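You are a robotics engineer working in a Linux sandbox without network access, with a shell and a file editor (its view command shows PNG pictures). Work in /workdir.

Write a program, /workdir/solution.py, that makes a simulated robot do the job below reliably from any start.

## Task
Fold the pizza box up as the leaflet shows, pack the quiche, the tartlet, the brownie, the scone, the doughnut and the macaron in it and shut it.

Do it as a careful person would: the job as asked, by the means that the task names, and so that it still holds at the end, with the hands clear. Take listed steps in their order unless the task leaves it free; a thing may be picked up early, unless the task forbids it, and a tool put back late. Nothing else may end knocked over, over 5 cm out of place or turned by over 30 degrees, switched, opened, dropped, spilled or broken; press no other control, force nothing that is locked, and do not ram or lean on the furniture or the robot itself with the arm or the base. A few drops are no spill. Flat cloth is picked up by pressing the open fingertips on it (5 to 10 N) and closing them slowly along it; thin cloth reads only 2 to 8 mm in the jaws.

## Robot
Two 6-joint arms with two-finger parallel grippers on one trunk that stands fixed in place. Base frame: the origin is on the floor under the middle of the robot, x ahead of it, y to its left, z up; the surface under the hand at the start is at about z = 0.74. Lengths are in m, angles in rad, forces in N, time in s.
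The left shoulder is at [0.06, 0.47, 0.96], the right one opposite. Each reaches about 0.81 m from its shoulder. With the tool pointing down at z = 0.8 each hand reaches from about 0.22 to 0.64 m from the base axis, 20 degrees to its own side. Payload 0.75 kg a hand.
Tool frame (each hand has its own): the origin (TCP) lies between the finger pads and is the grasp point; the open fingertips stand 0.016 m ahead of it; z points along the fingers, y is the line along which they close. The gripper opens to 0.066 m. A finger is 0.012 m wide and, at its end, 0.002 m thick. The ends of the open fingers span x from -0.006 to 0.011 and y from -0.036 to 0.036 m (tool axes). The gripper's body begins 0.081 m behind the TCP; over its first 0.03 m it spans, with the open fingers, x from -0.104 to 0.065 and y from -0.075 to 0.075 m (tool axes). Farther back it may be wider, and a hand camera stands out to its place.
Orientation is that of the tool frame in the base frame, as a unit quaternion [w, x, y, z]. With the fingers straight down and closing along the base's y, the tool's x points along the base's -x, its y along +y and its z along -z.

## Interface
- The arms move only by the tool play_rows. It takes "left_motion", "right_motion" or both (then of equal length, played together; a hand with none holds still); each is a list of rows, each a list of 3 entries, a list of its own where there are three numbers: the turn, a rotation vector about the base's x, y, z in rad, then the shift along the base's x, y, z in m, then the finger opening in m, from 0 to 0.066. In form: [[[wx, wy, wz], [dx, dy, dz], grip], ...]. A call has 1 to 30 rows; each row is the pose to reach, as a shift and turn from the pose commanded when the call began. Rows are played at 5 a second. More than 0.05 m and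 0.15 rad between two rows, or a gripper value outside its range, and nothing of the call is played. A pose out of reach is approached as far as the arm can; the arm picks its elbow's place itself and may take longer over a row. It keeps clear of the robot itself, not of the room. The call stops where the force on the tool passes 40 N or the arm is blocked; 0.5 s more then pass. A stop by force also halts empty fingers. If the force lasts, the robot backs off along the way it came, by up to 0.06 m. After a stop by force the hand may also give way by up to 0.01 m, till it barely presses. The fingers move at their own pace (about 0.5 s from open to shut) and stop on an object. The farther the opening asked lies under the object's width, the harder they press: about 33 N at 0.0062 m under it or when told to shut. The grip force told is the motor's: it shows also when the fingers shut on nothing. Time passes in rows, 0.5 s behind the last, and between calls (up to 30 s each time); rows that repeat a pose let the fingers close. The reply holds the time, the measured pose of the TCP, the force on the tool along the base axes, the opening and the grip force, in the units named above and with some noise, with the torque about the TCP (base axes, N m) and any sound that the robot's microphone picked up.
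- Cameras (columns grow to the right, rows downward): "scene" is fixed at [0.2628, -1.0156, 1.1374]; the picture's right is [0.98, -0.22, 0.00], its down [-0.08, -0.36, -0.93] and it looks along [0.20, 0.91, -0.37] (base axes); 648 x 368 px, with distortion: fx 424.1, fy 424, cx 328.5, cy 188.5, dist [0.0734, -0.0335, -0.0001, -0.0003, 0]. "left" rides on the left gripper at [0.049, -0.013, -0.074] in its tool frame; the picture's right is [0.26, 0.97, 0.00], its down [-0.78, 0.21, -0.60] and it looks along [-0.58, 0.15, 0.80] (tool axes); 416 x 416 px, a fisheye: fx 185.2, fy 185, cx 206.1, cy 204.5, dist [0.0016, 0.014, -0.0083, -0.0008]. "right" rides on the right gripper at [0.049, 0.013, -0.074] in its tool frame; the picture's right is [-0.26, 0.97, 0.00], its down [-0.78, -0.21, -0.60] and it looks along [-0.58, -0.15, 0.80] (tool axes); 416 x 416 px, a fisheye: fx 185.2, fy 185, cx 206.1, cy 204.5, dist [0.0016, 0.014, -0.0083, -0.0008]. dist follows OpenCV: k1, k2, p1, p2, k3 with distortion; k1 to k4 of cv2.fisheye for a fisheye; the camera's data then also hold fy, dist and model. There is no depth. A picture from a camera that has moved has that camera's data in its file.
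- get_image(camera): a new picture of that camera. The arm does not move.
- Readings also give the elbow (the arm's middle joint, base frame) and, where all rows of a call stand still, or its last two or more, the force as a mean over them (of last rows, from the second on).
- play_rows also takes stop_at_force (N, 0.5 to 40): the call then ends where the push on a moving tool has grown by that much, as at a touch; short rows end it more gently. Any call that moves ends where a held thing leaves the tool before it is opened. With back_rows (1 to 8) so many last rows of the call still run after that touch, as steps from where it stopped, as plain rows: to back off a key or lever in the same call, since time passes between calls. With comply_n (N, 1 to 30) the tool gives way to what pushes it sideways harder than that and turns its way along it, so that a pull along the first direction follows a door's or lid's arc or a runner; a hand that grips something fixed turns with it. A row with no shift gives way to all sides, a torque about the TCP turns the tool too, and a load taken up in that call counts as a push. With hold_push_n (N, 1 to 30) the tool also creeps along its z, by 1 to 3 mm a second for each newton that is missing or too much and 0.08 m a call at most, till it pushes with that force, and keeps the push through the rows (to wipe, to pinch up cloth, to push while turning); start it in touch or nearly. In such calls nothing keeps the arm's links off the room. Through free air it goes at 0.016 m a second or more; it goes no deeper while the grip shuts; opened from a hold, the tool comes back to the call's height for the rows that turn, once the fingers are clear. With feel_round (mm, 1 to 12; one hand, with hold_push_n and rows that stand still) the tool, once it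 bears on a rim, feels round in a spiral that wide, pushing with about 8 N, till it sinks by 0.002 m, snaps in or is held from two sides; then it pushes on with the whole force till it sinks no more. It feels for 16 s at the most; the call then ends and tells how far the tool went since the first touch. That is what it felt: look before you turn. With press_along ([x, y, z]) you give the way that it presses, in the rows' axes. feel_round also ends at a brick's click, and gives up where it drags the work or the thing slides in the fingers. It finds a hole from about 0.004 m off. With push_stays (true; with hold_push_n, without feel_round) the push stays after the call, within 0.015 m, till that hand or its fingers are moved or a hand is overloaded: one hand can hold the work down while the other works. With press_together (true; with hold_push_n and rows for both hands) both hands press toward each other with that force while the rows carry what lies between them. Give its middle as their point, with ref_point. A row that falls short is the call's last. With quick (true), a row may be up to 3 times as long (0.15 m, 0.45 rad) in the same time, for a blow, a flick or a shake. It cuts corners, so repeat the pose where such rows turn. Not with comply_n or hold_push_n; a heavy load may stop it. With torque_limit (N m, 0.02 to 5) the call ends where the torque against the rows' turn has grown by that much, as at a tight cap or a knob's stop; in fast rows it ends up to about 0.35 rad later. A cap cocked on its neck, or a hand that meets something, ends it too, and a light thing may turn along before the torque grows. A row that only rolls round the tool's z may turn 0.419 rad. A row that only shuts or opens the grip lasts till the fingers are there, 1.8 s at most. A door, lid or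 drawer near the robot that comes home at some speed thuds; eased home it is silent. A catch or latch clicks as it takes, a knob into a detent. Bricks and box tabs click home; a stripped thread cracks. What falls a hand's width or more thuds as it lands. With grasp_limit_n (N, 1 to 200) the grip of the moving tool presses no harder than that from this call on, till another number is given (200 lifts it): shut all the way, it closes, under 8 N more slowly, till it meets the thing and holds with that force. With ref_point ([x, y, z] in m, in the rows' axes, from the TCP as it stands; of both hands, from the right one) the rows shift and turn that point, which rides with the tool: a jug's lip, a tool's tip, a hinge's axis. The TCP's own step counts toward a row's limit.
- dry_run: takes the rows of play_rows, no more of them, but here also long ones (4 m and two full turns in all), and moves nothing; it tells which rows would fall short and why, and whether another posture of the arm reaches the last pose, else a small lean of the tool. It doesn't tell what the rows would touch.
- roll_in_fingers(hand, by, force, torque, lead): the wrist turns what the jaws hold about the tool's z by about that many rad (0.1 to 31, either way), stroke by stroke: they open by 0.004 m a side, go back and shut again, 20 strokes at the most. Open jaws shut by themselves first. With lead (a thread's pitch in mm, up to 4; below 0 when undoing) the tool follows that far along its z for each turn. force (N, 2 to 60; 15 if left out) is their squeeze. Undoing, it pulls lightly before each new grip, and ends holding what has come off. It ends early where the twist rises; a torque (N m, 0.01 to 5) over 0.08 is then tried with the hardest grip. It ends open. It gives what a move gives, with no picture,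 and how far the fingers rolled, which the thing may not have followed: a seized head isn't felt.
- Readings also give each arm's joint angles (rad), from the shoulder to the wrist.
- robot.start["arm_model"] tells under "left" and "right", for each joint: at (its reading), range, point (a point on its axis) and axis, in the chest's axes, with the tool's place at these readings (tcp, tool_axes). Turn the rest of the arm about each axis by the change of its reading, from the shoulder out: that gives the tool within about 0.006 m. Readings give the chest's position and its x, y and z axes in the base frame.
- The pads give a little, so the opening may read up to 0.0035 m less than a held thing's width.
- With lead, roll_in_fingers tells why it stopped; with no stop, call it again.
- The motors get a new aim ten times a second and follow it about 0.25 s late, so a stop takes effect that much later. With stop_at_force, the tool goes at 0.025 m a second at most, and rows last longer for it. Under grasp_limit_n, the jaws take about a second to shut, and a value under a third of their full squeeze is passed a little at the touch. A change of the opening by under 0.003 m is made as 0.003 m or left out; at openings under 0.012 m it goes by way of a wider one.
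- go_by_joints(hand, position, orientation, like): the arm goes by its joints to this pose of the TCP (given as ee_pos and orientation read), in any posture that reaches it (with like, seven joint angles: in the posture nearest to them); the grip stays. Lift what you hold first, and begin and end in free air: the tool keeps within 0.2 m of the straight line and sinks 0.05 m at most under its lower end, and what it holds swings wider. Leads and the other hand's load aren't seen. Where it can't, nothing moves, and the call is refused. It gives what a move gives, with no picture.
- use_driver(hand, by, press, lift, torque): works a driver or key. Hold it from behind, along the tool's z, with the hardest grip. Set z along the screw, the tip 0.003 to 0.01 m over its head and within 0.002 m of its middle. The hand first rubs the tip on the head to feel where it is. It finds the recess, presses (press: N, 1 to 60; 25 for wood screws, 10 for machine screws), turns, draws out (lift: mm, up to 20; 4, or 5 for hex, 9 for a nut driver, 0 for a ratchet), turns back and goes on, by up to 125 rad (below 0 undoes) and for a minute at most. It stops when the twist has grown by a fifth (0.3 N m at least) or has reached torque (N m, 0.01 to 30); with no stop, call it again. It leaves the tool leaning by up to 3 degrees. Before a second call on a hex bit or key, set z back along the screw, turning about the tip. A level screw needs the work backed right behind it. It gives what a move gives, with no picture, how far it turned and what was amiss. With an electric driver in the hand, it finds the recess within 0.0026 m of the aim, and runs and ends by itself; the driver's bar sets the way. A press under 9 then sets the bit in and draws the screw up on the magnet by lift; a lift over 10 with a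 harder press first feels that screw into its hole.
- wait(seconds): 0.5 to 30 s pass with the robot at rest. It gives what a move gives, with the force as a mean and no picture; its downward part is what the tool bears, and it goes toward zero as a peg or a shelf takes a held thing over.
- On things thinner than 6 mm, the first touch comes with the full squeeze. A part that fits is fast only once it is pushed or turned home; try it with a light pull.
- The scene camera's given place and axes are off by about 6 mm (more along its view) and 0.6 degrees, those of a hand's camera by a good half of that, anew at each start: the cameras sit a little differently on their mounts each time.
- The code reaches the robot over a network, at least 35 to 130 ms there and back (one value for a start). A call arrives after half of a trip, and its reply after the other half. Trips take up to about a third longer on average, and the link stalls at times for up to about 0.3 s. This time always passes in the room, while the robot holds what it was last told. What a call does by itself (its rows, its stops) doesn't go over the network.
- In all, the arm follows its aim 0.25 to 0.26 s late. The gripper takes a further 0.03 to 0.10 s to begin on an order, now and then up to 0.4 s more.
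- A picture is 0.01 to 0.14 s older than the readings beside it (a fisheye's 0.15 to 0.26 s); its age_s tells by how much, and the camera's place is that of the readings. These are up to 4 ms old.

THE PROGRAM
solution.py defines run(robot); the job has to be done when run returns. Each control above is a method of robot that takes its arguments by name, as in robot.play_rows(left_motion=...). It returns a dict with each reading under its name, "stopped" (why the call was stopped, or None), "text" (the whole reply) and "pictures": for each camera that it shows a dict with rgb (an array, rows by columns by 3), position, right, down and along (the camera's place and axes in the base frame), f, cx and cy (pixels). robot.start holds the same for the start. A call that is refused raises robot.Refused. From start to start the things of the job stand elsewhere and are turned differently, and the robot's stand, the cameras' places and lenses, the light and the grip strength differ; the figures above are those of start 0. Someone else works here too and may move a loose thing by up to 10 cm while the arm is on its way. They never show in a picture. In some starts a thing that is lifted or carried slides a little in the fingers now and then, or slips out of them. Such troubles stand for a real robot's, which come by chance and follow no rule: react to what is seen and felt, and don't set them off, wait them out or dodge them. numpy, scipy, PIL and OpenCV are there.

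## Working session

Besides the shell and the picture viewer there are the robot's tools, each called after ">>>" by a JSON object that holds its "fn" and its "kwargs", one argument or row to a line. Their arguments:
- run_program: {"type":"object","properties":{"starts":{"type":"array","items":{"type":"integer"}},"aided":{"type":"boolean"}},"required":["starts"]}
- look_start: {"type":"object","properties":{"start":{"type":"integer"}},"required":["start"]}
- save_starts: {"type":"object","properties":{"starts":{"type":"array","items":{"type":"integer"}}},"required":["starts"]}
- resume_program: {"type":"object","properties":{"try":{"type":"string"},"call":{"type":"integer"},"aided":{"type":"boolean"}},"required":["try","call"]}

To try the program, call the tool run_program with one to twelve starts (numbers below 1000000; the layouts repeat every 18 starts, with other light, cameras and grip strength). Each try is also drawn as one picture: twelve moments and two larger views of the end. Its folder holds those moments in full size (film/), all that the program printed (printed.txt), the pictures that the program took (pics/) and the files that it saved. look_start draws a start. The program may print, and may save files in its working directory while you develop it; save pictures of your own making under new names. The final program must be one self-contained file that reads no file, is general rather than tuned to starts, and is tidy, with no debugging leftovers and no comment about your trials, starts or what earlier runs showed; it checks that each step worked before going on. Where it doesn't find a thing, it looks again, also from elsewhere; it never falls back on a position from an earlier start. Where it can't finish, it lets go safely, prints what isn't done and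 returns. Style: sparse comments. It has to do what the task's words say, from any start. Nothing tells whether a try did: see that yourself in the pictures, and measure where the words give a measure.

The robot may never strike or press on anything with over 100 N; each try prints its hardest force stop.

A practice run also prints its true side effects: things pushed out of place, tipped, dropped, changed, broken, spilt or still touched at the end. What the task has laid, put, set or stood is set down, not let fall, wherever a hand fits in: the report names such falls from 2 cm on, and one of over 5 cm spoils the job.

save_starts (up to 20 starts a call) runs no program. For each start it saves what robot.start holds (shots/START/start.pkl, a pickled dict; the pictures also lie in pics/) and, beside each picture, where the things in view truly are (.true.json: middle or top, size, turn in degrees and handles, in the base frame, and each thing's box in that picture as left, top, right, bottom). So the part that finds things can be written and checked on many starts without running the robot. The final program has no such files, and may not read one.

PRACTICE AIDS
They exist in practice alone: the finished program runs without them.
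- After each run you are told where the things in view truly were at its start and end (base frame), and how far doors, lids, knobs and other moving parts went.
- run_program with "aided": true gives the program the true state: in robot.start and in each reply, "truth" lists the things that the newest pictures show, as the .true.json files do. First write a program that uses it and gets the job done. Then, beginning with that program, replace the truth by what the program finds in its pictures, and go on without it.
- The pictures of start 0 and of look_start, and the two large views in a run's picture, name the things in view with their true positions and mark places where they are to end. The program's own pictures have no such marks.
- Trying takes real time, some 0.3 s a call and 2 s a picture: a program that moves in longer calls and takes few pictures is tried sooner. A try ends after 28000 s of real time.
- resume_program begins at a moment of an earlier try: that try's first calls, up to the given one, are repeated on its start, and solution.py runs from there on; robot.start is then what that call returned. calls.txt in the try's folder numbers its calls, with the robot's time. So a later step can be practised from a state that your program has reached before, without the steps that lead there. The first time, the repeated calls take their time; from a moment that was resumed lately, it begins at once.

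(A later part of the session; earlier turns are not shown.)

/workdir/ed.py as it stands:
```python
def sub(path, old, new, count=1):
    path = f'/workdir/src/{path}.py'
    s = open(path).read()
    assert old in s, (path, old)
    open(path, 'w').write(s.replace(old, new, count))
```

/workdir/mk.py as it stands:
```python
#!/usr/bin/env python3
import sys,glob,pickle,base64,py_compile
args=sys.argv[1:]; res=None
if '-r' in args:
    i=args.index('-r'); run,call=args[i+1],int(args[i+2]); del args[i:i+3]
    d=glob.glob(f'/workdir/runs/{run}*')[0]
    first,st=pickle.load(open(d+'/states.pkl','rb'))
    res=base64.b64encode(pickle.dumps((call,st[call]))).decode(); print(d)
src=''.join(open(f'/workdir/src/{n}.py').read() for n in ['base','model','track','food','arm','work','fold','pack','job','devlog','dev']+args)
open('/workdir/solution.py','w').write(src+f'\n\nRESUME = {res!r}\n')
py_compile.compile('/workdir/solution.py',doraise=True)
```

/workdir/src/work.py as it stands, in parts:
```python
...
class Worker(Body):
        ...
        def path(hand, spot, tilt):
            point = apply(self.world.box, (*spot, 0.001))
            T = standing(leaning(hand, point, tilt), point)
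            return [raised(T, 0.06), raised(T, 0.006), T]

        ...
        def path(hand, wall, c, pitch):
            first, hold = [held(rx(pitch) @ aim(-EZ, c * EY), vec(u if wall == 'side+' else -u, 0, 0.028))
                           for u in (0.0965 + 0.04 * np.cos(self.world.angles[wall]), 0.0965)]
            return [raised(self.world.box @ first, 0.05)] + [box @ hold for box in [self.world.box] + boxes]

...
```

```bash
cd /workdir; cat src/job.py src/devlog.py src/dev.py src/main.py src/m2.py
```

```text
EARS = ('back ear-', 'back ear+', 'front ear+', 'front ear-')
LID = ('back', 'lid', 'flap')


class Job(Packer):
    def fold(self, name, want, hold=0):
        flat = Fold(self, name, 'right', 1, 0, 0).flat
        self.park('left')
        how = self.choose(product(['right'], (-1, 1), PITCHES, SPOTS[name.strip('+-')]),
                          lambda *k: Fold(self, name, *k).path(want),
                          lambda hand, c, pitch, s: abs(pitch) * (8 if flat else 0.7) + 3 * abs(s),
                          skip=[n for n in NAMES if name in lineage(n)], width=0.04)
        Fold(self, name, *how).bend(want, hold)

    def side(self, name):
        self.put(*((0.385, 0.42) if name == 'side-' else (0.37, 0.41)), -0.21, 0.23)
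        self.fold(name, 2.5, 10)

    def ear(self, name):
        self.put(0.385, 0.4, -0.21, 0.23)

        def at(hand, *k):
            return ear_pose(self.world, name, *k)

        def path(*k):
            return [at(*k, -0.3, 0.045)[0]] + [at(*k, angle)[0] for angle in (-0.3, 1.5, 3)]

        for hand in HANDS:
            self.park(hand)
        how = self.choose(product(['right'], (-1, 1), PITCHES, (0, 0.15, -0.15, 0.3, -0.3)), path,
                          lambda hand, c, pitch, roll: 0.8 * abs(pitch) + 1.5 * abs(roll),
                          skip=[name, 'side' + name[-1]], width=0.04)
        hand = how[0]
        self.pin(OTHER[hand], [(0, 0.04), (0, 0.07)] if name[0] == 'b' else [(0, 0.19), (-0.05, 0.19), (0.05, 0.19)], path(*how))
        self.travel(hand, *at(*how, -0.3, 0.045))
        self.look(hand)
        self.move(hand, *at(*how, -0.3), exact=0.003)
        self.expect(name, 1.57)
        for angles in np.split(np.linspace(-0.2, 3, 24), 3):
            self.play(hand, *zip(*[at(*how, a) for a in angles]), grasp_limit_n=15)
            tell(self, f'ear {np.degrees(angles[-1]):.0f}', hand)  #dev
            if self.miss(hand) > 0.014:
                raise Trouble('the ear is in the way')
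        poses, widths = zip(*[at(*how, a, 0, True) for a in np.r_[np.linspace(3, 1.2, 14)[1:], 1.2]],
                            at(*how, 1.2, 0.02, True), at(*how, 1.2, 0.05))
        self.play(hand, poses, (self.arm[hand].grip,) + widths[:-1], free=True)
        self.lift_off(OTHER[hand])
        self.glance(hand)

    def lift_top(self):
        self.put(0.385, 0.4, -0.21, 0.23)
        self.fold('top', 0.95)

    def work_wall(self, states, spots=(0, -0.015, 0.015)):
        """Pin the box and bring the left hand to the second of the states that `states` gives."""
        def path(hand, c, pitch, s):
            return [straddle(self.world.crease('front', s), c, pitch, state)[0] for state in states()[::2]]

        self.park('right')
        _, c, pitch, s = how = self.choose(product(['left'], (-1, 1), np.arange(-0.6, 0.61, 0.1), spots), path,
                                           lambda hand, c, pitch, s: abs(pitch) + 5 * abs(s), margin=-1)
        self.pin('right', [(0, -0.07)], path(*how))
        self.travel('left', *straddle(self.world.crease('front', s), c, pitch, states()[0])[:2])
        self.look('left')
        at, states = partial(straddle, self.world.crease('front', s), c, pitch), states()
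        self.move('left', *at(states[1])[:2], exact=0.002)
        return at, states[1:]

    def follow(self, at, a, b, firm):
        self.play('left', *zip(*[at(a + t * (b - a)) for t in (1 / 3, 2 / 3, 1)]), firm=firm, grasp_limit_n=200)
        tell(self, f'step (w{at(b)[1] * 1e3:.0f})', 'left')  #dev
        return self.miss('left') < 0.018

    def raise_front(self):
        self.put(0.385, 0.4, -0.17, 0.245)
        at, states = self.work_wall(lambda: raising(self.world.angles['top'], self.world.angles['inner']))
        for name, angle, spread in zip(WALL, (0.9, 0.7, 0.35), (0.3, 0.3, 0.1)):
            self.expect(name, angle, spread)
        if all(self.follow(at, a, b, 0.5 * (k > 4)) for k, (a, b) in enumerate(zip(states, states[1:]))):
            self.take(self.robot.wait(seconds=6))
        away = (-0.028, 0.058), (-0.02, 0.07), (-0.005, 0.078), (0.012, 0.082), (0.03, 0.085), (0.05, 0.09)
        self.play('left', [at(jaws(vec(*p), 0.3))[0] for p in away], free=True)
        self.lift_off('right')

    def roll_in(self):
        self.put(0.375, 0.4, -0.14, 0.22)
        at, states = self.work_wall(lambda: rolling(*[self.world.angles[n] for n in WALL]), [-0.06])
        self.expect('front', 0.9)
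        for a, b in zip(states, states[1:]):
            if not self.follow(at, a, b, 0.6):
                raise Trouble('the inner wall is stuck')
        self.pinch_wall(at)
        self.unsure = {}
        for name, angle, spread in zip(WALL, (1.55, 1.15, 2.0), (0.04, 0.2, 0.2)):
            self.world.set_angle(name, angle, spread)
        self.lift_off('right', 0.07)
        self.hold_wall('right', 16, (0.06, 0.075), (0.4, 0.5, 0.6, 0.7), 0.0)
        top, low = self.arm['right'].goal, self.arm['left'].pose
        for force in (14, 20, 26):
            if self.clicks() < 2:
                self.play('right', [top] * 2, loads=wrench(top, -(force + 4) * EZ))
                self.play('left', [raised(low, -0.003)] * 3, loads=wrench(low, -force * EZ))
                tell(self, f'drag {force}', HANDS)  #dev
        self.play('left', [self.arm['left'].pose] * 3, 0.03)
        self.play('right', [top] * 3, loads=wrench(top, -28 * EZ))
        tell(self, 'home', HANDS)  #dev
        self.lift_off('right', 0.04)
        self.park('right')
        self.lift_off('left', 0.06)

    def pinch_wall(self, at):
        """Shut the left hand on the rolled wall; rocking it helps the tabs over the base."""
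        def pose(tilt, w):
            return at(jaws(vec(0.0015 + 0.03 * max(0, -tilt), 0.022), tilt, w=w))[0]

        arm, widths = self.arm['left'], np.repeat([0.022, 0.016, 0.008], 2)
        for _ in range(3):
            self.play('left', [pose(tilt, 0.026) for tilt in (0.05, -0.03, -0.12, -0.12)], 0.026, firm=0.3)
            self.play('left', [pose(-0.12, max(w, 0.013)) for w in widths], widths, firm=0.3)
            tell(self, 'closed', 'left')  #dev
            for tilt in (-0.06, 0, 0.06, 0.12):
                if arm.width > 0.011:
                    self.play('left', [pose(tilt, arm.width)] * 3, 0.0)
                    tell(self, f'rock {tilt}', 'left')  #dev
            if 0.006 < arm.width < 0.012:
                self.play('left', [pose(0, arm.width)] * 3, 0.0)
                self.play('left', [arm.pose] * 4, 0.0, grasp_limit_n=12)
                tell(self, 'light', 'left')  #dev
                return
        raise Trouble('the inner wall does not close')

    def hold_wall(self, hand, force, spots=(0,), leans=(0.6,), width=OPEN):
        """Press the fingertips on the top of the front wall."""
        def path(hand, u, lean, pitch):
            R = rx(SIGN[hand] * lean) @ ry(pitch) @ aim(-EZ, -SIGN[hand] * EY)
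            return [self.world.box @ standing(R, vec(u, 0.098, z)) for z in (0.09, 0.061, 0.0525)]

        how = self.choose(product([hand], spots, leans, [0] if width else (0, 0.1, 0.2, 0.3)), path,
                          lambda hand, u, lean, pitch: lean + pitch, margin=0.018, width=width, skip=NAMES)
        self.travel(hand, path(*how)[0], width)
        self.look(hand)
        self.move(hand, path(*how)[1], exact=0.0015)
        self.bear_down(hand, path(*how)[2], force)
        tell(self, 'on wall', hand)  #dev

    def press_home(self):
        self.put(0.375, 0.42, -0.14, 0.15)
        self.park('right')
        self.hold_wall('left', 28, leans=(0.3, 0.4, 0.5, 0.6))
        self.lift_off('left', 0.06)

    def clicks(self):
        return ' '.join(self.sounds).count('click')

    def read_wall(self):
        """See the front wall from behind and from before."""
        views = []
        for hand in HANDS:
            self.clear(hand)
        for hand, v in (('right', -0.02), ('left', 0.13)):
            self.travel(hand, self.vantages([hand], apply(self.world.box, (0, v, 0.03)), 0.13)[0][1], OPEN)
            views.append(self.calibrate(self.picture(hand)))
        self.world.loosen(0.01, 0.04)
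        score = self.world.fit_wall(views)
        print('  wall', *[k for i, k in enumerate(self.world.leads['wall']) if i == 0 or np.abs(np.subtract(k, self.world.leads['wall'][0])[1:]).max() > 15][:2])  #dev
        looked(self, views[1], [(score, self.world.expected)], ())  #dev
        if score < 0.5:
            raise Trouble('the front wall is not made out')
        self.unsure = {}

    def wall_locked(self):
        self.read_wall()
        if self.angle('front') < 1.4:
            self.sounds = []
        return self.clicks() >= 2

    def front_wall(self):
        front, over = self.angle('front'), self.angle('top', 'inner')
        if front > 1.4:
            self.press_home()
        elif front > 0.4 and over > 0.45:
            self.roll_in()
        elif over + 2 * front > 0.17:
            self.raise_front()
        else:
            self.lift_top()

    def wing(self, name):
        self.put(*((0.41, 0.425, -0.13, 0.15) if name == 'wing-' else (0.39, 0.42, -0.09, 0.15, -0.5)))
        self.fold(name, 3.1)

    def flap(self):
        self.put(0.375, 0.425, -0.14, 0.15)
        self.fold('flap', 1.75)

    def over_lid(self, c, pitch, point, roll, w=0.0):
        return finger(self.world.crease('back'), c, pitch, *point, roll, w)

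    def lift_lid(self):
        """Crease the back wall by lifting the lid at its flap, so that a finger fits under it."""
        def at(hand, c, pitch, k, out=0.0):
            back, lid, flap = [self.world.angles[n] for n in LID]
            back, lid = back + k * (1.05 - back), lid + k * (0.25 - lid)
            return self.over_lid(c, pitch, on_flap(back, lid, flap, 0.018 + out, 0), back + lid + flap - np.pi / 2)

        self.put(*PACKING)
        self.park('right')
        self.hold_wall('left', 12)
        how = self.choose(product(['right'], (-1, 1), PITCHES), lambda *k: [at(*k, 0, 0.05)] + [at(*k, x) for x in (0, 0.5, 1)],
                          lambda hand, c, pitch: abs(pitch), margin=-1)
        self.travel('right', at(*how, 0, 0.05), 0.04)
        self.look('right')
        self.move('right', at(*how, 0), exact=0.003)
        self.play('right', [self.arm['right'].goal] * 7, 0.0, grasp_limit_n=12)
        tell(self, 'gripped', 'right')  #dev
        if self.arm['right'].width < 0.001:
            raise Trouble('the flap is not held')
        poses = [at(*how, k) for k in np.r_[np.linspace(0, 1, 15)[1:], np.linspace(1, 0.2, 10)[1:]]]
        away = poses[-1:] * 3 + [at(*how, 0.2, out) for out in (0.02, 0.04, 0.06)]
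        self.expect('back', 0.25, 0.2)
        self.play('right', poses)
        self.play('right', away, 0.04, free=True)
        self.lift_off('left')
        self.glance('right')

    def swing_lid(self):
        """Sweep the lid up and over from behind, till the right hand's fingers hold both it and the back wall."""
        start = self.angle('back', 'lid')

        def at(hand, c, pitch, total, out=0.0):
            lid = max(min(0.2, total - 0.25), 0, min(self.world.angles['lid'], total - 0.2), total - np.pi / 2)
            tilt = np.interp(total, [0.2, 0.5, 1.2, 1.9, 2.6], [0.88, 1.05, 1.0, 0.75, 0.65])
            r = np.interp(total, [0.2, 0.5, 1.2, 1.9], [0.178, 0.165, 0.15, 0.06]) + out
            w = np.interp(total, [1.1, 1.8], [0, OPEN])
            return self.over_lid(c, pitch, np.maximum(on_lid(total - lid, lid, r, 0.001), (-1, 0.005)), -tilt, w), w

        self.park('right')
        self.hold_wall('left', 12)
        totals = np.linspace(start - 0.15, 2.7, 12)
        how = self.choose(product(['right'], (-1, 1), PITCHES), lambda *k: [at(*k, t)[0] for t in totals],
                          lambda hand, c, pitch: 2 * abs(pitch), margin=-1)
        T, w = at(*how, totals[0], 0.07 * (start < 1))
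        self.travel('right', raised(T, 0.03), w)
        self.look('right')
        self.move('right', at(*how, totals[0], 0.037 * (start < 1))[0], exact=0.003)
        self.move('right', at(*how, totals[0])[0])
        marks = [totals[0]] + [t for t in (0.6, 1.2, 1.9, 2.2, 2.5) if t > start] + [2.7]
        self.expect('back', 1.0, 0.4)
        self.expect('lid', 0.5, 0.4)
        for a, b in zip(marks, marks[1:]):
            if b == marks[-1]:
                T = self.arm['left'].goal
                self.play('left', [raised(T, 0.003)] + line(T, frame(p=(0, 0.06, 0.06)) @ T), free=True)
            self.play('right', *zip(*[at(*how, t) for t in np.linspace(a, b, 9)[1:]]), firm=0.5)
            tell(self, f'lid {np.degrees(b):.0f}', 'right')  #dev
            if self.miss('right') > 0.018:
                raise Trouble('the lid is stuck')
        self.unsure = {}
        self.world.set_angle('back', 1.55, 0.05)
        self.world.set_angle('lid', 1.08, 0.08)
        return how[1:]

    def shut(self):
        """The right hand lowers the lid while the left hand's fingertips tuck the flap in."""
        def clamp(lid):
            tip = on_lid(np.pi / 2, lid, 0.055, 0.001)
            return self.over_lid(*behind, tip, -np.arccos(min(0.95, (0.003 - tip[0]) / OPEN)), OPEN)

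        def tuck(hand, c, pitch, lid, flap, out=0.0):
            return self.over_lid(c, pitch, on_flap(np.pi / 2, lid, flap, 0.027) + (-out, 0), 0.65)

        def press(hand, c, pitch, up):
            return self.over_lid(c, pitch, vec(-0.175, 0.051 + up), 0.4)

        self.put(*PACKING)
        behind, flap = self.swing_lid(), self.world.angles['flap']
        how = self.choose(product(['left'], (-1, 1), PITCHES),
                          lambda *k: [tuck(*k, 1.15, flap, 0.04), tuck(*k, 1.15, 1.83), tuck(*k, 1.4, 1.83), press(*k, 0)],
                          lambda hand, c, pitch: abs(pitch), margin=-1)
        self.travel('left', tuck(*how, 1.15, flap, 0.04), 0.0)
        self.play('right', [clamp(lid) for lid in np.linspace(1.1, 1.2, 4)], firm=0.5)
        self.world.set_angle('lid', 1.15, 0.08)
        self.look('left')
        lid, flap = self.world.angles['lid'], self.world.angles['flap']
        slack = 1.2 - lid
        self.move('left', tuck(*how, lid, flap, 0.008), exact=0.002)
        self.play('left', [tuck(*how, lid, a) for a in np.linspace(flap, 1.83, 8)], firm=0.3)
        tell(self, 'in', HANDS)  #dev
        for lid in np.linspace(lid, 1.4, 5)[1:]:
            self.play('right', [clamp(lid + slack)] * 2, firm=0.5)
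            self.play('left', [tuck(*how, lid, 1.83)] * 2, firm=0.5)
            tell(self, f'down {np.degrees(lid):.0f}', HANDS)  #dev
        T = clamp(1.43 + slack)
        self.play('right', [T] * 3, loads=wrench(T, -8 * EZ), firm=0.3)
        tell(self, 'more', HANDS)  #dev
        self.play('left', [raised(tuck(*how, 1.4, 1.83, out), 0.002) for out in np.linspace(0, 0.035, 6)], free=True)
        self.move('left', raised(self.arm['left'].goal, 0.05))
        self.world.set_angle('lid', 1.5, 0.08)
        self.world.set_angle('flap', 1.6, 0.08)
        self.look('left')
        self.move('left', press(*how, 0.05))
        self.play('left', [press(*how, up) for up in np.r_[np.linspace(0.04, 0, 8), 0, 0]], loads=wrench(press(*how, 0), -7 * EZ))
        tell(self, 'press', HANDS)  #dev
        self.take(self.robot.wait(seconds=15))
        self.move('right', backed(raised(self.arm['right'].goal, 0.01), 0.08))
        tell(self, 'right off', HANDS)  #dev
        self.move('left', raised(self.arm['left'].goal, 0.1), step=0.01)
        self.expect('lid', 1.5, 0.25)
        self.glance('left')

    def begin(self):
        pictures = self.robot.start['pictures']
        self.discover([self.view(pictures[c], c) for c in ('scene', 'right', 'left')])

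    def work(self):
        if self.board is None:
            self.begin()
        for name in ('side-', 'side+'):
            self.attempt(name, lambda: self.angle(name) > 1.3, partial(self.side, name))
        for name in EARS:
            self.attempt(name, lambda: self.angle(name) > 1.42, partial(self.ear, name))
        self.attempt('front wall', self.wall_locked, self.front_wall, 10)
        self.attempt('flap', lambda: self.angle('flap') > 0.75, self.flap)
        for name in ('wing-', 'wing+'):
            self.attempt(name, lambda: self.angle(name) > 1.48, partial(self.wing, name))
        self.attempt('lifting the lid', lambda: self.angle('back') > 0.12, self.lift_lid)
        self.pack_all()
        tell(self, '== shut')  #dev
        self.shut()
        self.take(self.robot.wait(seconds=30)); self.study(self.picture('left')); self.study(self.picture('scene'))


import pickle as _pk, base64 as _b64, copy as _cp


class Logged:
    def __init__(self, robot):
        self.r, self.log, self.states, self.first = robot, [], {}, 0
        self.start, self.Refused = robot.start, robot.Refused
        self.log.append(('start', {}, robot.start, None))
        self.note, self.B = None, None

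    def __getattr__(self, name):
        def call(**kw):
            if self.B is not None:
                self.states[self.count] = freeze(self.B)
            r = getattr(self.r, name)(**kw)
            self.log.append((name, kw, r, self.note))
            self.note = None
            return r
        return call

    @property
    def count(self):
        return self.first + len(self.log) - 1

    def save(self):
        if self.B is not None:
            self.states[self.count] = freeze(self.B)
        _pk.dump(self.log, open('log.pkl', 'wb'))
        _pk.dump((self.first, self.states), open('states.pkl', 'wb'))


def freeze(B):
    d = {k: v for k, v in vars(B).items() if k not in ('robot', 'world', 'arm')}
    return _pk.dumps(dict(body=d, world={k: v for k, v in vars(B.world).items() if k != 'debug'},
                          arm={h: {k: v for k, v in vars(a).items() if k != 'world'} for h, a in B.arm.items()}))


def thaw(cls, robot, text):
    first, raw = _pk.loads(_b64.b64decode(text))
    s = _pk.loads(raw)
    B = cls.__new__(cls)
    s['body'].pop('packed', None)
    vars(B).update(s['body'])
    B.robot, B.world, B.arm = robot, World(), {}
    vars(B.world).update(s['world'])
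    for h in HANDS:
        a = B.arm[h] = Arm.__new__(Arm)
        vars(a).update(s['arm'][h])
        a.world = B.world
        vars(a).setdefault('extra', np.zeros(6))
    robot.first = first
    vars(B).setdefault('fixtures', [])
    return B


TRUE = {'side+': 'left side', 'side-': 'right side', 'front ear+': 'left front ear', 'front ear-': 'right front ear',
        'back ear+': 'left back ear', 'back ear-': 'right back ear', 'wing+': 'left lid wing', 'wing-': 'right lid wing',
        'front': 'front wall', 'top': 'wall top', 'inner': 'inner wall', 'back': 'back wall', 'lid': 'lid', 'flap': 'lid flap'}
SHORT = {k: k.replace('front ear', 'fe').replace('back ear', 'be').replace('side', 's').replace('wing', 'w') for k in TRUE}
SEEN, LOG = {}, []
import builtins as _bi


def print(*a):
    LOG.append(re.sub(r'np.float\d+\(([^)]*)\)', r'\1', ' '.join(map(str, a))))


def truth(reply):
    return {t['name']: t for t in reply.get('truth', [])}


def tell(B, label, hand=None, least=1.5):
    reply = B.robot.log[-1][2]
    t = truth(reply)
    s = f'{B.robot.count} {label}:'
    for k, n in TRUE.items():
        a = t.get('pizza box ' + n)
        if a and abs(a['now'] - SEEN.get(k, 0)) > least:
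            s += f" {SHORT[k]}={a['now']:.0f}"
            SEEN[k] = a['now']
    if 'pizza box' in t:
        b = t['pizza box']
        p = vec(*np.multiply(b['centre'], 1e3), wrap(np.radians(b['yaw'] - 180)) * 57.3, b['tilt'])
        if np.abs(p - SEEN.get('box', 0)).max() > 2.5:
            s += " box(%.0f,%.0f,%.0f,%.0f,t%.0f)" % tuple(p)
            SEEN['box'] = p
    for h in ([hand] if isinstance(hand, str) else hand or []):
        a = B.arm[h]
        p = (apply(a.pose, TIP) - apply(a.goal, TIP)) @ B.world.box[:3, :3] * 1e3
        s += f" {h[0]}({p[0]:.0f},{p[1]:.0f},{p[2]:.0f}) w{a.width*1e3:.0f} g{a.squeeze:.0f} F({a.force[0]:.0f},{a.force[1]:.0f},{a.force[2]:.0f})"
    s += ''.join(f' <{k}: {v}>' for k, v in reply.items() if 'hear' in k)
    print(s)


def looked(B, view, tried, settled):
    t, W = truth(B.robot.log[-1][2]), B.world
    s = f'look {view.hand[0]} ' + ' '.join(f'{a:.2f}/{n}' for a, n in tried) + (' LOST' if settled is None else '')
    if 'pizza box' in t:
        b = t['pizza box']
        s += ' e(%.0f,%.0f,%.0f)' % tuple((W.get('box') - [*b['centre'][:2], wrap(np.radians(b['yaw'] - 180))]) * [1e3, 1e3, 57.3])
    else:
        s += ' at(%.0f,%.0f,%.0f)' % tuple(W.get('box') * [1e3, 1e3, 57.3])
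    for k, n in TRUE.items():
        a, est = t.get('pizza box ' + n), np.degrees(W.angles[k])
        if k in B.unsure or a and abs(a['now'] - est) > 5:
            s += f' [{SHORT[k]}~{est:.0f}' + (f' lead {W.leads.get(k, -1):.0f}' if k in B.unsure else '') + (' !' if a and abs(a['now'] - est) > 5 else '') + ']'
    tell(B, s)


def begin(robot, cls):
    B = thaw(cls, robot, RESUME) if RESUME else cls(robot)
    robot.B = B
    return B


def run(robot):
    import traceback, time
    np.set_printoptions(precision=4, suppress=True, linewidth=170)
    robot = Logged(robot)
    t0 = time.process_time()
    try:
        job(robot)
    except Exception:
        print(traceback.format_exc())
    finally:
        robot.save()
        open('log.txt', 'w').write('\n'.join(LOG) + '\n')
        _bi.print(f'{robot.count} calls, cpu {time.process_time() - t0:.0f}', *[k for k in LOG if not k[0].isdigit() and not k.startswith('  chose')][-4:], sep='\n')


def spotted(B, name, found):
    t = truth(B.robot.log[-1][2]).get(name)
    s = f'{B.robot.count} see {name} {found[0]:.2f} ({found[1][0]*1e3:.0f},{found[1][1]*1e3:.0f},{found[1][2]*1e3:.0f})'
    if t:
        s += ' e(%.0f,%.0f) z%.0f tilt%.0f' % (*((found[1] - t['centre'])[:2] * 1e3), t['centre'][2] * 1e3, t['tilt'])
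        if name == 'brownie':
            s += ' turn e%.0f' % (np.degrees(wrap(4 * (found[2] - np.radians(t['yaw'])))) / 4)
    print(s)


def job(robot):
    B = begin(robot, Job)
    B.work()


def job(robot):
    B = begin(robot, Job)
    B.pack_all()
    tell(B, '== shut')
    B.shut()
```

```bash
cd /workdir; cat src/base.py src/arm.py; sed -n 55,78p src/fold.py
```

```text
import re
from contextlib import suppress
from functools import partial
from itertools import product

import numpy as np
import cv2
from scipy.spatial.transform import Rotation as Rot

HANDS = ('left', 'right')
SIGN = {'left': -1.0, 'right': 1.0}
SHOULDER = {'left': np.array([0.06, 0.47, 0.96]), 'right': np.array([0.06, -0.47, 0.96])}
UPPER, BEND, FORE, HAND = 0.3059, np.arctan2(0.06, 0.3), 0.3, 0.1997
Q_LOW = np.array([-3.05, -1.81, 0.04, -3.05, -1.83, -3.05])
Q_HIGH = np.array([3.05, 1.22, 3.10, 3.05, 2.19, 3.05])
EX, EY, EZ = np.eye(3)


def vec(*a):
    return np.array(a, float)


def unit(v):
    v = np.asarray(v, float)
    return v / np.linalg.norm(v)


def rotv(w):
    return Rot.from_rotvec(w).as_matrix()


def logr(R):
    return Rot.from_matrix(R).as_rotvec()


def rx(a):
    c, s = np.cos(a), np.sin(a)
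    return np.array([[1, 0, 0], [0, c, -s], [0, s, c]])


def ry(a):
    c, s = np.cos(a), np.sin(a)
    return np.array([[c, 0, s], [0, 1, 0], [-s, 0, c]])


def rz(a):
    c, s = np.cos(a), np.sin(a)
    return np.array([[c, -s, 0], [s, c, 0], [0, 0, 1]])


def frame(R=np.eye(3), p=(0, 0, 0)):
    T = np.eye(4)
    T[:3, :3], T[:3, 3] = R, p
    return T


def inv(T):
    return frame(T[:3, :3].T, -T[:3, :3].T @ T[:3, 3])


def apply(T, P):
    return np.asarray(P, float) @ T[:3, :3].T + T[:3, 3]


def wrap(a):
    return (a + np.pi) % (2 * np.pi) - np.pi


def blend(A, B, t):
    return frame(rotv(t * logr(B[:3, :3] @ A[:3, :3].T)) @ A[:3, :3], A[:3, 3] + t * (B[:3, 3] - A[:3, 3]))


def chain(hand, q):
    """Tool pose, and a point on and the direction of each joint's axis."""
    s = SIGN[hand]
    R0 = rz(s * q[0])
    p0 = SHOULDER[hand]
    p2 = p0 + R0 @ ry(q[1] + BEND) @ EZ * UPPER
    R2 = R0 @ ry(q[1] + q[2] - np.pi / 2)
    p4 = p2 + R2[:, 0] * FORE
    R3 = R2 @ rx(s * q[3])
    R4 = R3 @ ry(q[4])
    T = frame(R4 @ rx(s * q[5]) @ ry(np.pi / 2), p4 + R4[:, 0] * HAND)
    axes = np.array([s * EZ, R0[:, 1], R0[:, 1], s * R2[:, 0], R3[:, 1], s * R4[:, 0]])
    return T, np.array([p0, p0, p2, p4, p4, p4]), axes


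def fk(hand, q):
    return chain(hand, q)[0]


def jacobian(hand, q, point=None):
    T, P, A = chain(hand, q)
    return np.vstack([np.cross(A, (T[:3, 3] if point is None else point) - P).T, A.T])


def stretch(hand, T):
    return np.linalg.norm(T[:3, 3] - HAND * T[:3, 2] - SHOULDER[hand])


def ik(hand, T, near=None):
    s = SIGN[hand]
    w = T[:3, 3] - HAND * T[:3, 2] - SHOULDER[hand]
    d = min(np.linalg.norm(w), UPPER + FORE - 1e-4)
    yaw = np.arctan2(w[1], w[0])
    lean = np.arctan2(np.hypot(w[0], w[1]), w[2])
    q1 = lean - np.arccos((UPPER**2 + d * d - FORE**2) / (2 * UPPER * d)) - BEND
    q2 = np.pi - np.arccos((UPPER**2 + FORE**2 - d * d) / (2 * UPPER * FORE)) + BEND
    M = (rz(yaw) @ ry(q1 + q2 - np.pi / 2)).T @ T[:3, :3] @ ry(-np.pi / 2)
    a, b, c = np.arctan2(M[1, 0], -M[2, 0]), np.arccos(np.clip(M[0, 0], -1, 1)), np.arctan2(M[0, 1], M[0, 2])
    if near is not None and abs(s * a - near[3]) > abs(s * wrap(a + np.pi) - near[3]):
        a, b, c = wrap(a + np.pi), -b, wrap(c + np.pi)
    q = np.array([s * yaw, q1, q2, s * a, b, s * c])
    if near is not None:
        q[5] = near[5] + wrap(q[5] - near[5])
    return q


def rays(cam, uv):
    """Unit rays of pixels, in the camera's axes."""
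    x = (np.asarray(uv, float).reshape(-1, 2) - [cam['cx'], cam['cy']]) / [cam['f'], cam['fy']]
    k = cam['dist']
    if cam['model'] == 'fisheye':
        td = np.linalg.norm(x, axis=1)
        t = td.copy()
        for _ in range(8):
            t = td / (1 + k[0] * t**2 + k[1] * t**4 + k[2] * t**6 + k[3] * t**8)
        return np.c_[x * (np.sin(t) / np.maximum(td, 1e-9))[:, None], np.cos(t)]
    p = cv2.undistortPoints(x[:, None], np.eye(3), np.array(k, float))[:, 0]
    d = np.c_[p, np.ones(len(p))]
    return d / np.linalg.norm(d, axis=1)[:, None]


def pixels(cam, q):
    """Pixels of points given in the camera's axes."""
    k = cam['dist']
    if cam['model'] == 'fisheye':
        r = np.hypot(q[:, 0], q[:, 1])
        t = np.minimum(np.arctan2(r, q[:, 2]), 1.45)
        td = t * (1 + k[0] * t**2 + k[1] * t**4 + k[2] * t**6 + k[3] * t**8)
        x = q[:, :2] * (td / np.maximum(r, 1e-12))[:, None]
    else:
        x = q[:, :2] / np.maximum(q[:, 2:], 1e-3)
        r2 = np.minimum((x**2).sum(1), 1.5)
        a, b = x[:, 0], x[:, 1]
        s = 1 + k[0] * r2 + k[1] * r2**2 + k[4] * r2**3
        x = np.c_[a * s + 2 * k[2] * a * b + k[3] * (r2 + 2 * a * a), b * s + k[2] * (r2 + 2 * b * b) + 2 * k[3] * a * b]
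    return x * [cam['f'], cam['fy']] + [cam['cx'], cam['cy']]


def camera_frame(cam):
    M = np.array([cam['right'], cam['down'], cam['along']], float).T
    return frame(Rot.from_matrix(M).as_matrix(), cam['position'])


def tool_frame(reply, hand):
    w, x, y, z = reply[hand + '_orientation']
    return frame(Rot.from_quat([x, y, z, w]).as_matrix(), reply[hand + '_ee_pos'])


def joints(reply, hand):
    return np.delete(np.array(reply[hand + '_joint angles'], float), 2)


def aim(along, camera_side):
    """Tool axes from the way the fingers point and the side that the camera is on."""
    z = unit(along)
    x = unit(camera_side - z * np.dot(camera_side, z))
    return np.array([x, np.cross(z, x), z]).T


STIFFNESS = vec(108, 312, 212, 67, 138, 31)
FRICTION = vec(4.5, 11.7, 6.5, 2.8, 3, 4) * 1e-3
SCATTER = vec(1.3, 1.3, 2.2, 3, 3.5, 3.5) * 1e-3
SLACK = vec(1.2, 1.2, 2, 3, 3, 3) * 1e-3
DECK = (0.175, 0.84)
OTHER = dict(zip(HANDS, HANDS[::-1]))


class Trouble(Exception):
    """A step went wrong and may be tried again."""


def sag(hand, q):
    T, on, axes = chain(hand, q)
    return (np.cross(T[:3, 3] - 0.1 * T[:3, 2] - on, EZ) * axes).sum(1) * vec(0, .044, .04, .09, .06, 0)


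def held(R, point, local=TIP):
    """The tool pose with these axes that has the tool's point `local` at `point`."""
    return frame(R, point - R @ local)


def raised(T, height):
    return frame(T[:3, :3], T[:3, 3] + height * EZ)


def line(A, B, step=0.03, turn=0.1):
    n = int(max(np.linalg.norm(B[:3, 3] - A[:3, 3]) / step, np.linalg.norm(logr(B[:3, :3] @ A[:3, :3].T)) / turn)) + 1
    return [blend(A, B, k / n) for k in range(1, n + 1)]


def through(poses, step=0.03, turn=0.1):
    return [T for A, B in zip(poses, poses[1:]) for T in line(A, B, step, turn)]


def backed(T, distance):
    return T @ frame(p=(0, 0, -distance))


def wrench(T, force, at=TIP):
    return np.r_[force, np.cross(T[:3, :3] @ at, force)]


def strain(hand, poses):
    """How awkward the worst stretch of this path is; over 1 it can't be played."""
    worst, q = 0, None
    for T in poses[:1] + through(poses, 0.06, 0.25):
        last, q = q, ik(hand, T, q)
        worst = max(worst, (stretch(hand, T) - 0.53) / 0.06, (0.4 - np.minimum(q - Q_LOW, Q_HIGH - q).min()) / 0.3,
                    (0.45 - q[4]) / 0.4, 0 if last is None else (np.abs(q - last).max() - 0.3) / 0.5)
    return worst


FINGER = np.array([(.003, .003, .008, .006), (.002, .006, -.007, .010), (0, .009, -.025, .015), (0, .012, -.048, .022)])
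PALM = np.array([(.05, 0, -.08, .025), (-.045, 0, -.125, .025), (-.083, 0, -.115, .03), (0, 0, -.13, .036), (0, 0, -.17, .04),
                 (0, 0, -.21, .04), (.005, .02, -.095, .026), (.005, -.02, -.095, .026)])


def balls(hand, T, width):
    """Spheres that stand for the hand and forearm, from the fingertips back."""
    fingers = [(x, s * (width / 2 + y), z, r) for x, y, z, r in FINGER for s in (-1, 1)]
    tool = np.vstack([fingers, [(.005, s * max(.04, width / 2 + .021), -.092, .022) for s in (-1, 1)], PALM])
    on = chain(hand, ik(hand, T))[1]
    return np.vstack([np.c_[apply(T, tool[:, :3]), tool[:, 3]], np.c_[np.linspace(on[3], on[2], 6)[1:], np.full(5, .04)]])


def gap(a, b):
    return (np.linalg.norm(a[:, None, :3] - b[:, :3], axis=2) - a[:, None, 3] - b[:, 3]).min()


def slab_gap(spheres, T, shape):
    """The least distance from spheres to a flat convex outline in the frame T."""
    p = apply(inv(T), spheres[:, :3])
    return (np.hypot(beyond(p, shape).clip(0), p[:, 2]) - spheres[:, 3]).min()


def whole_arm(hand, T, width):
    on = chain(hand, ik(hand, T))[1]
    return np.vstack([balls(hand, T, width), np.c_[np.linspace(on[2], on[0] - 0.1 * EZ, 9), np.full(9, .05)]])


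class Arm:
    """Turns true tool poses into commands, allowing for sag, friction, play and the force to be put on."""

    def __init__(self, hand, world, reply):
        self.hand, self.world = hand, world
        self.way, self.grip, self.extra = np.zeros(6), OPEN, np.zeros(6)
        self.lag = np.c_[np.zeros(6), FRICTION]
        self.doubt = np.array([np.diag([0.004**2, (0.25 * f)**2]) for f in FRICTION])
        self.take(reply)
        self.relax()
        self.resync()

    def take(self, reply):
        self.read = tool_frame(reply, self.hand)
        self.q = joints(reply, self.hand)
        if stretch(self.hand, self.read) < 0.59 and abs(self.q[4]) > 0.3:
            self.q = ik(self.hand, self.read, self.q)
        self.width = reply[self.hand + '_grip_width']
        self.squeeze = reply[self.hand + '_finger_force']
        self.force = np.array(reply.get(self.hand + '_mean force', reply[self.hand + '_wrist_force']))

    def relax(self):
        self.command = fk(self.hand, self.q + 0.9 * sag(self.hand, self.q))

    def resync(self):
        self.goal, self.wanted, self.load, self.extra = self.pose, self.q.copy(), np.zeros(6), np.zeros(6)
        self.doubt[:, 0, 0] += 0.006**2

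    @property
    def pose(self):
        return self.world.tool(self.hand, self.q, self.way, self.read)

    def plan(self, poses, loads):
        """For each pose: the command, and what the joints should then read."""
        rows, way = [], self.way
        wanted = self.wanted if self.load.any() or self.extra.any() else self.q
        active = np.full(6, self.extra.any())
        for T, load in zip(poses, loads):
            q = ik(self.hand, T, wanted)
            step = q - self.world.error(self.hand, q, way) - wanted
            moves = (step * way > 0) & (active | (np.abs(step) > SLACK / 2)) | (np.abs(step) > SLACK * np.where(active, 0.5, 1.5))
            way, active = np.where(moves, np.sign(step), way), active | moves
            wanted = np.where(moves, q - self.world.error(self.hand, q, way), wanted)
            push = jacobian(self.hand, q).T @ load / STIFFNESS
            aimed = wanted + sag(self.hand, wanted) + self.lag[:, 0] + self.lag[:, 1] * np.where(active, way, np.clip(2 * push / FRICTION, -0.7, 0.7)) + push + self.extra
            rows.append((fk(self.hand, aimed), way, wanted, T, load))
        return rows

    def learn(self, before):
        """After a move through free air: how far each joint rests behind its command."""
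        behind = ik(self.hand, self.command, self.q) - self.q - sag(self.hand, self.q)
        self.doubt[:, 0, 0] += min(0.005 * np.linalg.norm(self.q - before), 0.004)**2
        for j in np.flatnonzero(np.abs(self.q - before) > 0.004):
            h = vec(1, self.way[j])
            spread = h @ self.doubt[j] @ h + SCATTER[j]**2
            gain = self.doubt[j] @ h / spread
            self.lag[j] += gain * np.clip(behind[j] - h @ self.lag[j], -3 * spread**0.5, 3 * spread**0.5)
            self.doubt[j] -= np.outer(gain, h @ self.doubt[j])


class Body:
    def __init__(self, robot):
        self.robot, self.world = robot, World()
        self.arm = {h: Arm(h, self.world, robot.start) for h in HANDS}
        self.sounds, self.fixtures = [], []

    def take(self, reply):
        for arm in self.arm.values():
            arm.take(reply)
        self.sounds += [str(v) for k, v in reply.items() if 'sound' in k or 'hear' in k]

    def play(self, hand, poses, grips=None, loads=None, free=False, firm=0.0, carrying=False, **options):
        """Move a hand through true poses, with an opening and a push for each or for all."""
        arm, other, n = self.arm[hand], self.arm[OTHER[hand]], len(poses)
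        grips = np.broadcast_to(arm.grip if grips is None else grips, n).clip(0, OPEN)
        arm.extra = np.clip(arm.extra + firm * (arm.wanted - arm.q), -0.08, 0.08) if firm else np.zeros(6)
        todo = list(zip(arm.plan(poses, np.broadcast_to(0.0 if loads is None else loads, (n, 6))), grips))
        while todo:
            rows, kept, before = [], other.command, arm.q
            for row, grip in todo:
                rows += [((C, *row[1:]), grip) for C in line(rows[-1][0][0] if rows else arm.command, row[0], 0.048, 0.145)]
            part, todo = rows[:30], rows[30:]
            (_, arm.way, arm.wanted, arm.goal, arm.load), arm.grip = part[-1]
            stop = self.send(hand, [(row[0], grip) for row, grip in part], **options)
            gave = re.search(r'row (\d+).*left the tool', stop)
            if gave and not carrying:
                todo = rows[min(int(gave[1]), len(part)) - 1:]
                if other.load.any() or other.extra.any():
                    self.send(other.hand, [(C, other.grip) for C in line(other.command, kept, 0.048, 0.145)])
            elif stop:
                for arm in self.arm.values():
                    arm.resync()
                raise Trouble(stop)
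        if free:
            arm.learn(before)

    def send(self, hand, rows, **options):
        """Play commanded poses and openings; tells why they were cut short. A stop relaxes both arms."""
        A = self.arm[hand].command
        motion = [[logr(C[:3, :3] @ A[:3, :3].T).tolist(), (C[:3, 3] - A[:3, 3]).tolist(), float(grip)] for C, grip in rows]
        reply = self.robot.play_rows(**{hand + '_motion': motion}, **options)
        self.take(reply)
        self.arm[hand].command = rows[-1][0]
        if reply['stopped']:
            print('  stop', hand, reply['stopped'][8:60])  #dev
            for arm in self.arm.values():
                arm.relax()
        return reply['stopped'] or ''.join(str(v) for k, v in reply.items() if 'out of reach' in k)

    def move(self, hand, T, grip=None, step=0.03, exact=None, **options):
        """A straight move through free air; with `exact`, the fingertips end within about that of their place."""
        arm = self.arm[hand]
        poses = line(arm.goal, T, step)
        if exact and len(poses) > 1:
            poses.insert(-1, blend(poses[-2], T, 0.75))
        self.play(hand, poses, grip, free=True, **options)
        for _ in range(2 if exact else 0):
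            if self.miss(hand) > exact:
                self.play(hand, [T], free=True)

    def miss(self, hand):
        arm = self.arm[hand]
        tips = [TIP + s * arm.width / 2 * EY for s in (-1, 1)]
        return np.linalg.norm(apply(arm.pose, tips) - apply(arm.goal, tips), axis=1).max()

    def room(self, hand, poses, width=OPEN, skip=(), tips=0, frames=None):
        """The least gap to anything, leaving out the panels `skip` and the first `tips` spheres of each finger."""
        spheres = np.vstack([balls(hand, T, w)[2 * tips:] for T, w in zip(poses, np.broadcast_to(width, len(poses)))])
        other, frames = self.arm[OTHER[hand]], frames or self.world.frames()
        x, z, r = spheres[:, 0], spheres[:, 2], spheres[:, 3]
        gaps = [slab_gap(spheres, frames[n], PANELS[n][3]) for n in NAMES if n not in skip]
        gaps += [(z - r).min() - TABLE, (np.hypot((x - DECK[0]).clip(0), (z - DECK[1]).clip(0)) - r).min()]
        gaps += [gap(spheres, balls(other.hand, other.pose, other.width)) - 0.01]
        return min(gaps + [slab_gap(spheres, T, shape) for T, shape in self.fixtures])

    def cost(self, hand, poses, width=OPEN, margin=0.012, tips=3, **options):
        awkward = strain(hand, poses)
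        if awkward > 3:
            return 10 + awkward
        return awkward + 3 * max(0, awkward - 0.9) + max(0, margin - self.room(hand, poses, width, tips=tips, **options)) * 100

    def travel(self, hand, T, grip=None, **options):
        """To T by the safest of a few ways: out of the present place, across by the joints, and in."""
        arm = self.arm[hand]
        width = max(arm.width, grip or 0)

        def ways(X):
            return [[X]] + [[X, raised(X, h)] for h in (0.03, 0.07, 0.12, 0.2)] + \
                   [[X, backed(X, d), raised(backed(X, d), h)] for d in (0.04, 0.09) for h in (0, 0.06, 0.14)]

        def rated(X, w):
            least = min(0.015, self.room(hand, [X], w, tips=1) - 0.002)
            return [(max(0, strain(hand, P) - max(0.9, strain(hand, [X]))) * 10 + len(through(P)) * 0.01 +
                     max(0, least - self.room(hand, [X] + through(P, 0.015), w, tips=1)) * 300, P) for P in ways(X)]

        def across(A, B):
            return [fk(hand, q) for q in np.linspace(ik(hand, A, arm.q), ik(hand, B), 14)]

        pairs = sorted(((a + b, out, back) for a, out in rated(arm.goal, arm.width) for b, back in rated(T, width)), key=lambda k: k[0])
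        best = (np.inf,)
        for base, out, back in pairs:
            if base < best[0]:
                total = base + max(0, 0.03 - self.room(hand, across(out[-1], back[-1]), width)) * 60
                best = min(best, (total, out, back), key=lambda k: k[0])
        _, out, back = best
        if best[0] > 1.2: print('travel cost', hand, round(best[0], 2), len(out), len(back))  #dev
        if len(out) > 1:
            self.play(hand, through(out), free=True)
        try:
            self.jump(hand, back[-1])
        except self.robot.Refused:
            print('refused')  #dev
            self.play(hand, across(out[-1], back[-1]), free=True)
        if len(back) > 2:
            self.move(hand, back[1], grip)
        self.move(hand, T, grip, **options)

    def jump(self, hand, T):
        """Go by the joints, which also makes the commanded pose known again."""
        arm = self.arm[hand]
        q = ik(hand, T) - self.world.error(hand, ik(hand, T), 0)
        q = q + sag(hand, q)
        C, before = fk(hand, q), arm.q
        x, y, z, w = Rot.from_matrix(C[:3, :3]).as_quat()
        self.take(self.robot.go_by_joints(hand=hand, position=C[:3, 3].tolist(), orientation=[w, x, y, z],
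                                          like=np.insert(q, 2, 0).tolist()))
        arm.way = np.where(np.abs(arm.q - before) > 0.01, np.sign(arm.q - before), arm.way)
        arm.command, arm.goal, arm.wanted, arm.load, arm.extra = C, arm.pose, arm.q, np.zeros(6), np.zeros(6)
        arm.learn(before)

    def picture(self, camera):
        return self.view(self.robot.get_image(camera=camera)['pictures'][camera], camera)

    def view(self, cam, camera):
        spheres = np.vstack([whole_arm(h, a.pose, a.width) for h, a in self.arm.items() if h != camera])
        if camera == 'scene':
            return View(cam, camera).mask(camera_frame(cam), spheres)
        arm, mount = self.arm[camera], self.world.mount(camera)
        return View(cam, camera, arm.q, arm.way, arm.read).mask(arm.pose @ mount, spheres, mount, arm.width)

    def plan(self, want, a=None):
        """The inner fingertip's distance from the crease, the angle that can be reached, and (roll, opening) by angle."""
        length, start = self.length, self.start
        a = a or min(0.0605 - length * np.cos(start), 0.028 if self.name == 'top' else length + 0.004)
        most = min(0.87, np.arcsin(min(1, 0.026 / a)))

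        def edge(t):
            return vec(a, -CARD / 2) + length * along(t) + 0.0015 * outward(t)

        def state(t):
            roll = min(max(np.interp(t, angles, stuck), 0.65 * (t - start - 0.6)), most)
            w = edge(t) @ along(roll) if t - roll < np.pi / 2 else (0.0015 + a * np.sin(t)) / np.sin(t - roll)
            return roll, min(OPEN, w + 0.004 * (self.name == 'top') * min(1, t / 2))

        # While the edge sticks to the outer pad, the hand has to roll along with it.
        up, angles = edge(start)[1] + 0.0025 * self.flat, np.linspace(start, np.pi, 80)
        edges = vec(a, -CARD / 2) + (length * along(angles.clip(0, 2)) + 0.0015 * outward(angles.clip(0, 2))).T
        stuck = np.maximum.accumulate(np.arctan2(edges[:, 1], edges[:, 0]) - np.arcsin((up / np.linalg.norm(edges, axis=1)).clip(-1, 1)))
        locked = angles[(stuck > most) & (angles - most < 1.05)]
        return a, min(want, *locked, most + np.arccos(max(-1, (0.003 - a * np.cos(most)) / length))), state

    def path(self, want):
        a, end, state = self.plan(want)
```

```bash
cd /workdir; python3 - <<'E'
import sys
sys.path.insert(0,'/workdir')
from ed import sub
sub('pack', "PACKING = 0.355, 0.375, -0.055, 0.135", "PACKING = 0.335, 0.352, -0.055, 0.12")
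sub('work', "-0.025 < y0 - y1 < 0.02", "-0.015 < y0 - y1 < 0.02")
E
cat ed.py; ./mk.py m2 -r 065 686
```

```text
def sub(path, old, new, count=1):
    path = f'/workdir/src/{path}.py'
    s = open(path).read()
    assert old in s, (path, old)
    open(path, 'w').write(s.replace(old, new, count))
/workdir/runs/065_start3
```

>>> {"fn": "resume_program", "kwargs": {
  "try": "065_start3",
  "call": 686,
  "aided": true
}}

```text
start 3: the program ran to its end; ended at 1348 s after 144 calls; force stops 0; side effects: tartbox flap is still touched; picture: runs/070_start3/film.png
truly, at the start (base frame, m): pizza box middle [0.416, -0.166, 0.741], turned 151.0 degrees; quiche middle [0.541, 0.125, 0.759], turned 76.0 degrees; pizza box inside top [0.415, -0.168, 0.743], turned 151.0 degrees; tartlet middle [0.561, 0.205, 0.759], turned 76.0 degrees; brownie middle [0.461, 0.145, 0.76], turned 76.0 degrees; scone middle [0.481, 0.225, 0.763], turned 76.0 degrees; doughnut middle [0.382, 0.165, 0.761], turned 76.0 degrees; macaron middle [0.402, 0.245, 0.761], turned 76.0 degrees; pizza box right side middle [0.309, -0.107, 0.741], turned to 0.0 degrees (shut 90.0, open 0.0); pizza box right front ear middle [0.371, 0.004, 0.741], turned to 0.0 degrees (shut 90.0, open 0.0); pizza box right back ear middle [0.248, -0.218, 0.741], turned to 0.0 degrees (shut 90.0, open 0.0); pizza box front wall middle [0.477, -0.055, 0.741], turned to -0.0 degrees (shut 90.0, open 0.0); pizza box wall top middle [0.49, -0.03, 0.741], turned to -0.0 degrees (shut 90.0, open 0.0); pastry board middle [0.471, 0.185, 0.745], turned 76.0 degrees; pizza box inner wall middle [0.504, -0.006, 0.741], turned to 0.0 degrees (shut 90.0, open 0.0); pizza box back wall middle [0.354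, -0.277, 0.741], turned to -0.0 degrees (shut 90.0, open 0.0)
truly, at the end (base frame, m): pizza box middle [0.341, -0.066, 0.741], turned 178.0 degrees; pizza box lid flap middle [0.344, 0.017, 0.89], turned to -5.1 degrees (shut 90.0, open 0.0); pizza box lid middle [0.341, -0.086, 0.835], turned to 68.7 degrees (shut 90.0, open 0.0); pizza box back wall middle [0.338, -0.17, 0.767], turned to 84.3 degrees (shut 90.0, open 0.0); pizza box wall top middle [0.344, 0.033, 0.792], turned to 81.0 degrees (shut 90.0, open 0.0); pizza box front wall middle [0.345, 0.036, 0.767], turned to 89.5 degrees (shut 90.0, open 0.0); pizza box right lid wing middle [0.251, -0.071, 0.819], turned to 94.5 degrees (shut 90.0, open 0.0); pizza box right side middle [0.245, -0.063, 0.767], turned to 89.3 degrees (shut 90.0, open 0.0); pastry board middle [0.471, 0.185, 0.745], turned 76.0 degrees
truly, parts that move: pizza box right side turns from 90 (shut) to 0 (open) degrees: 0 at the start, 0 to 89.3 on the way, 89.3 at the end; pizza box right front ear turns from 90 (shut) to 0 (open) degrees: 0 at the start, 0 to 89.9 on the way, 89.6 at the end; pizza box right back ear turns from 90 (shut) to 0 (open) degrees: 0 at the start, 0 to 90.1 on the way, 89.2 at the end; pizza box front wall turns from 90 (shut) to 0 (open) degrees: -0 at the start, -0 to 90.4 on the way, 89.5 at the end; pizza box wall top turns from 90 (shut) to 0 (open) degrees: -0 at the start, -0 to 81.3 on the way, 81 at the end; pizza box inner wall turns from 90 (shut) to 0 (open) degrees: 0 at the start, 0 to 98.1 on the way, 98.1 at the end; pizza box back wall turns from 90 (shut) to 0 (open) degrees: -0 at the start, -0 to 90.5 on the way, 84.3 at the end; pizza box lid flap turns from 90 (shut) to 0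 (open) degrees: 53 at the start, -39.7 to 88.8 on the way, -5.1 at the end
830 calls, cpu 20
scone: it has moved
  doubts {'side-': (88, 88)}
  doubts {'back': (88, 85)}
```

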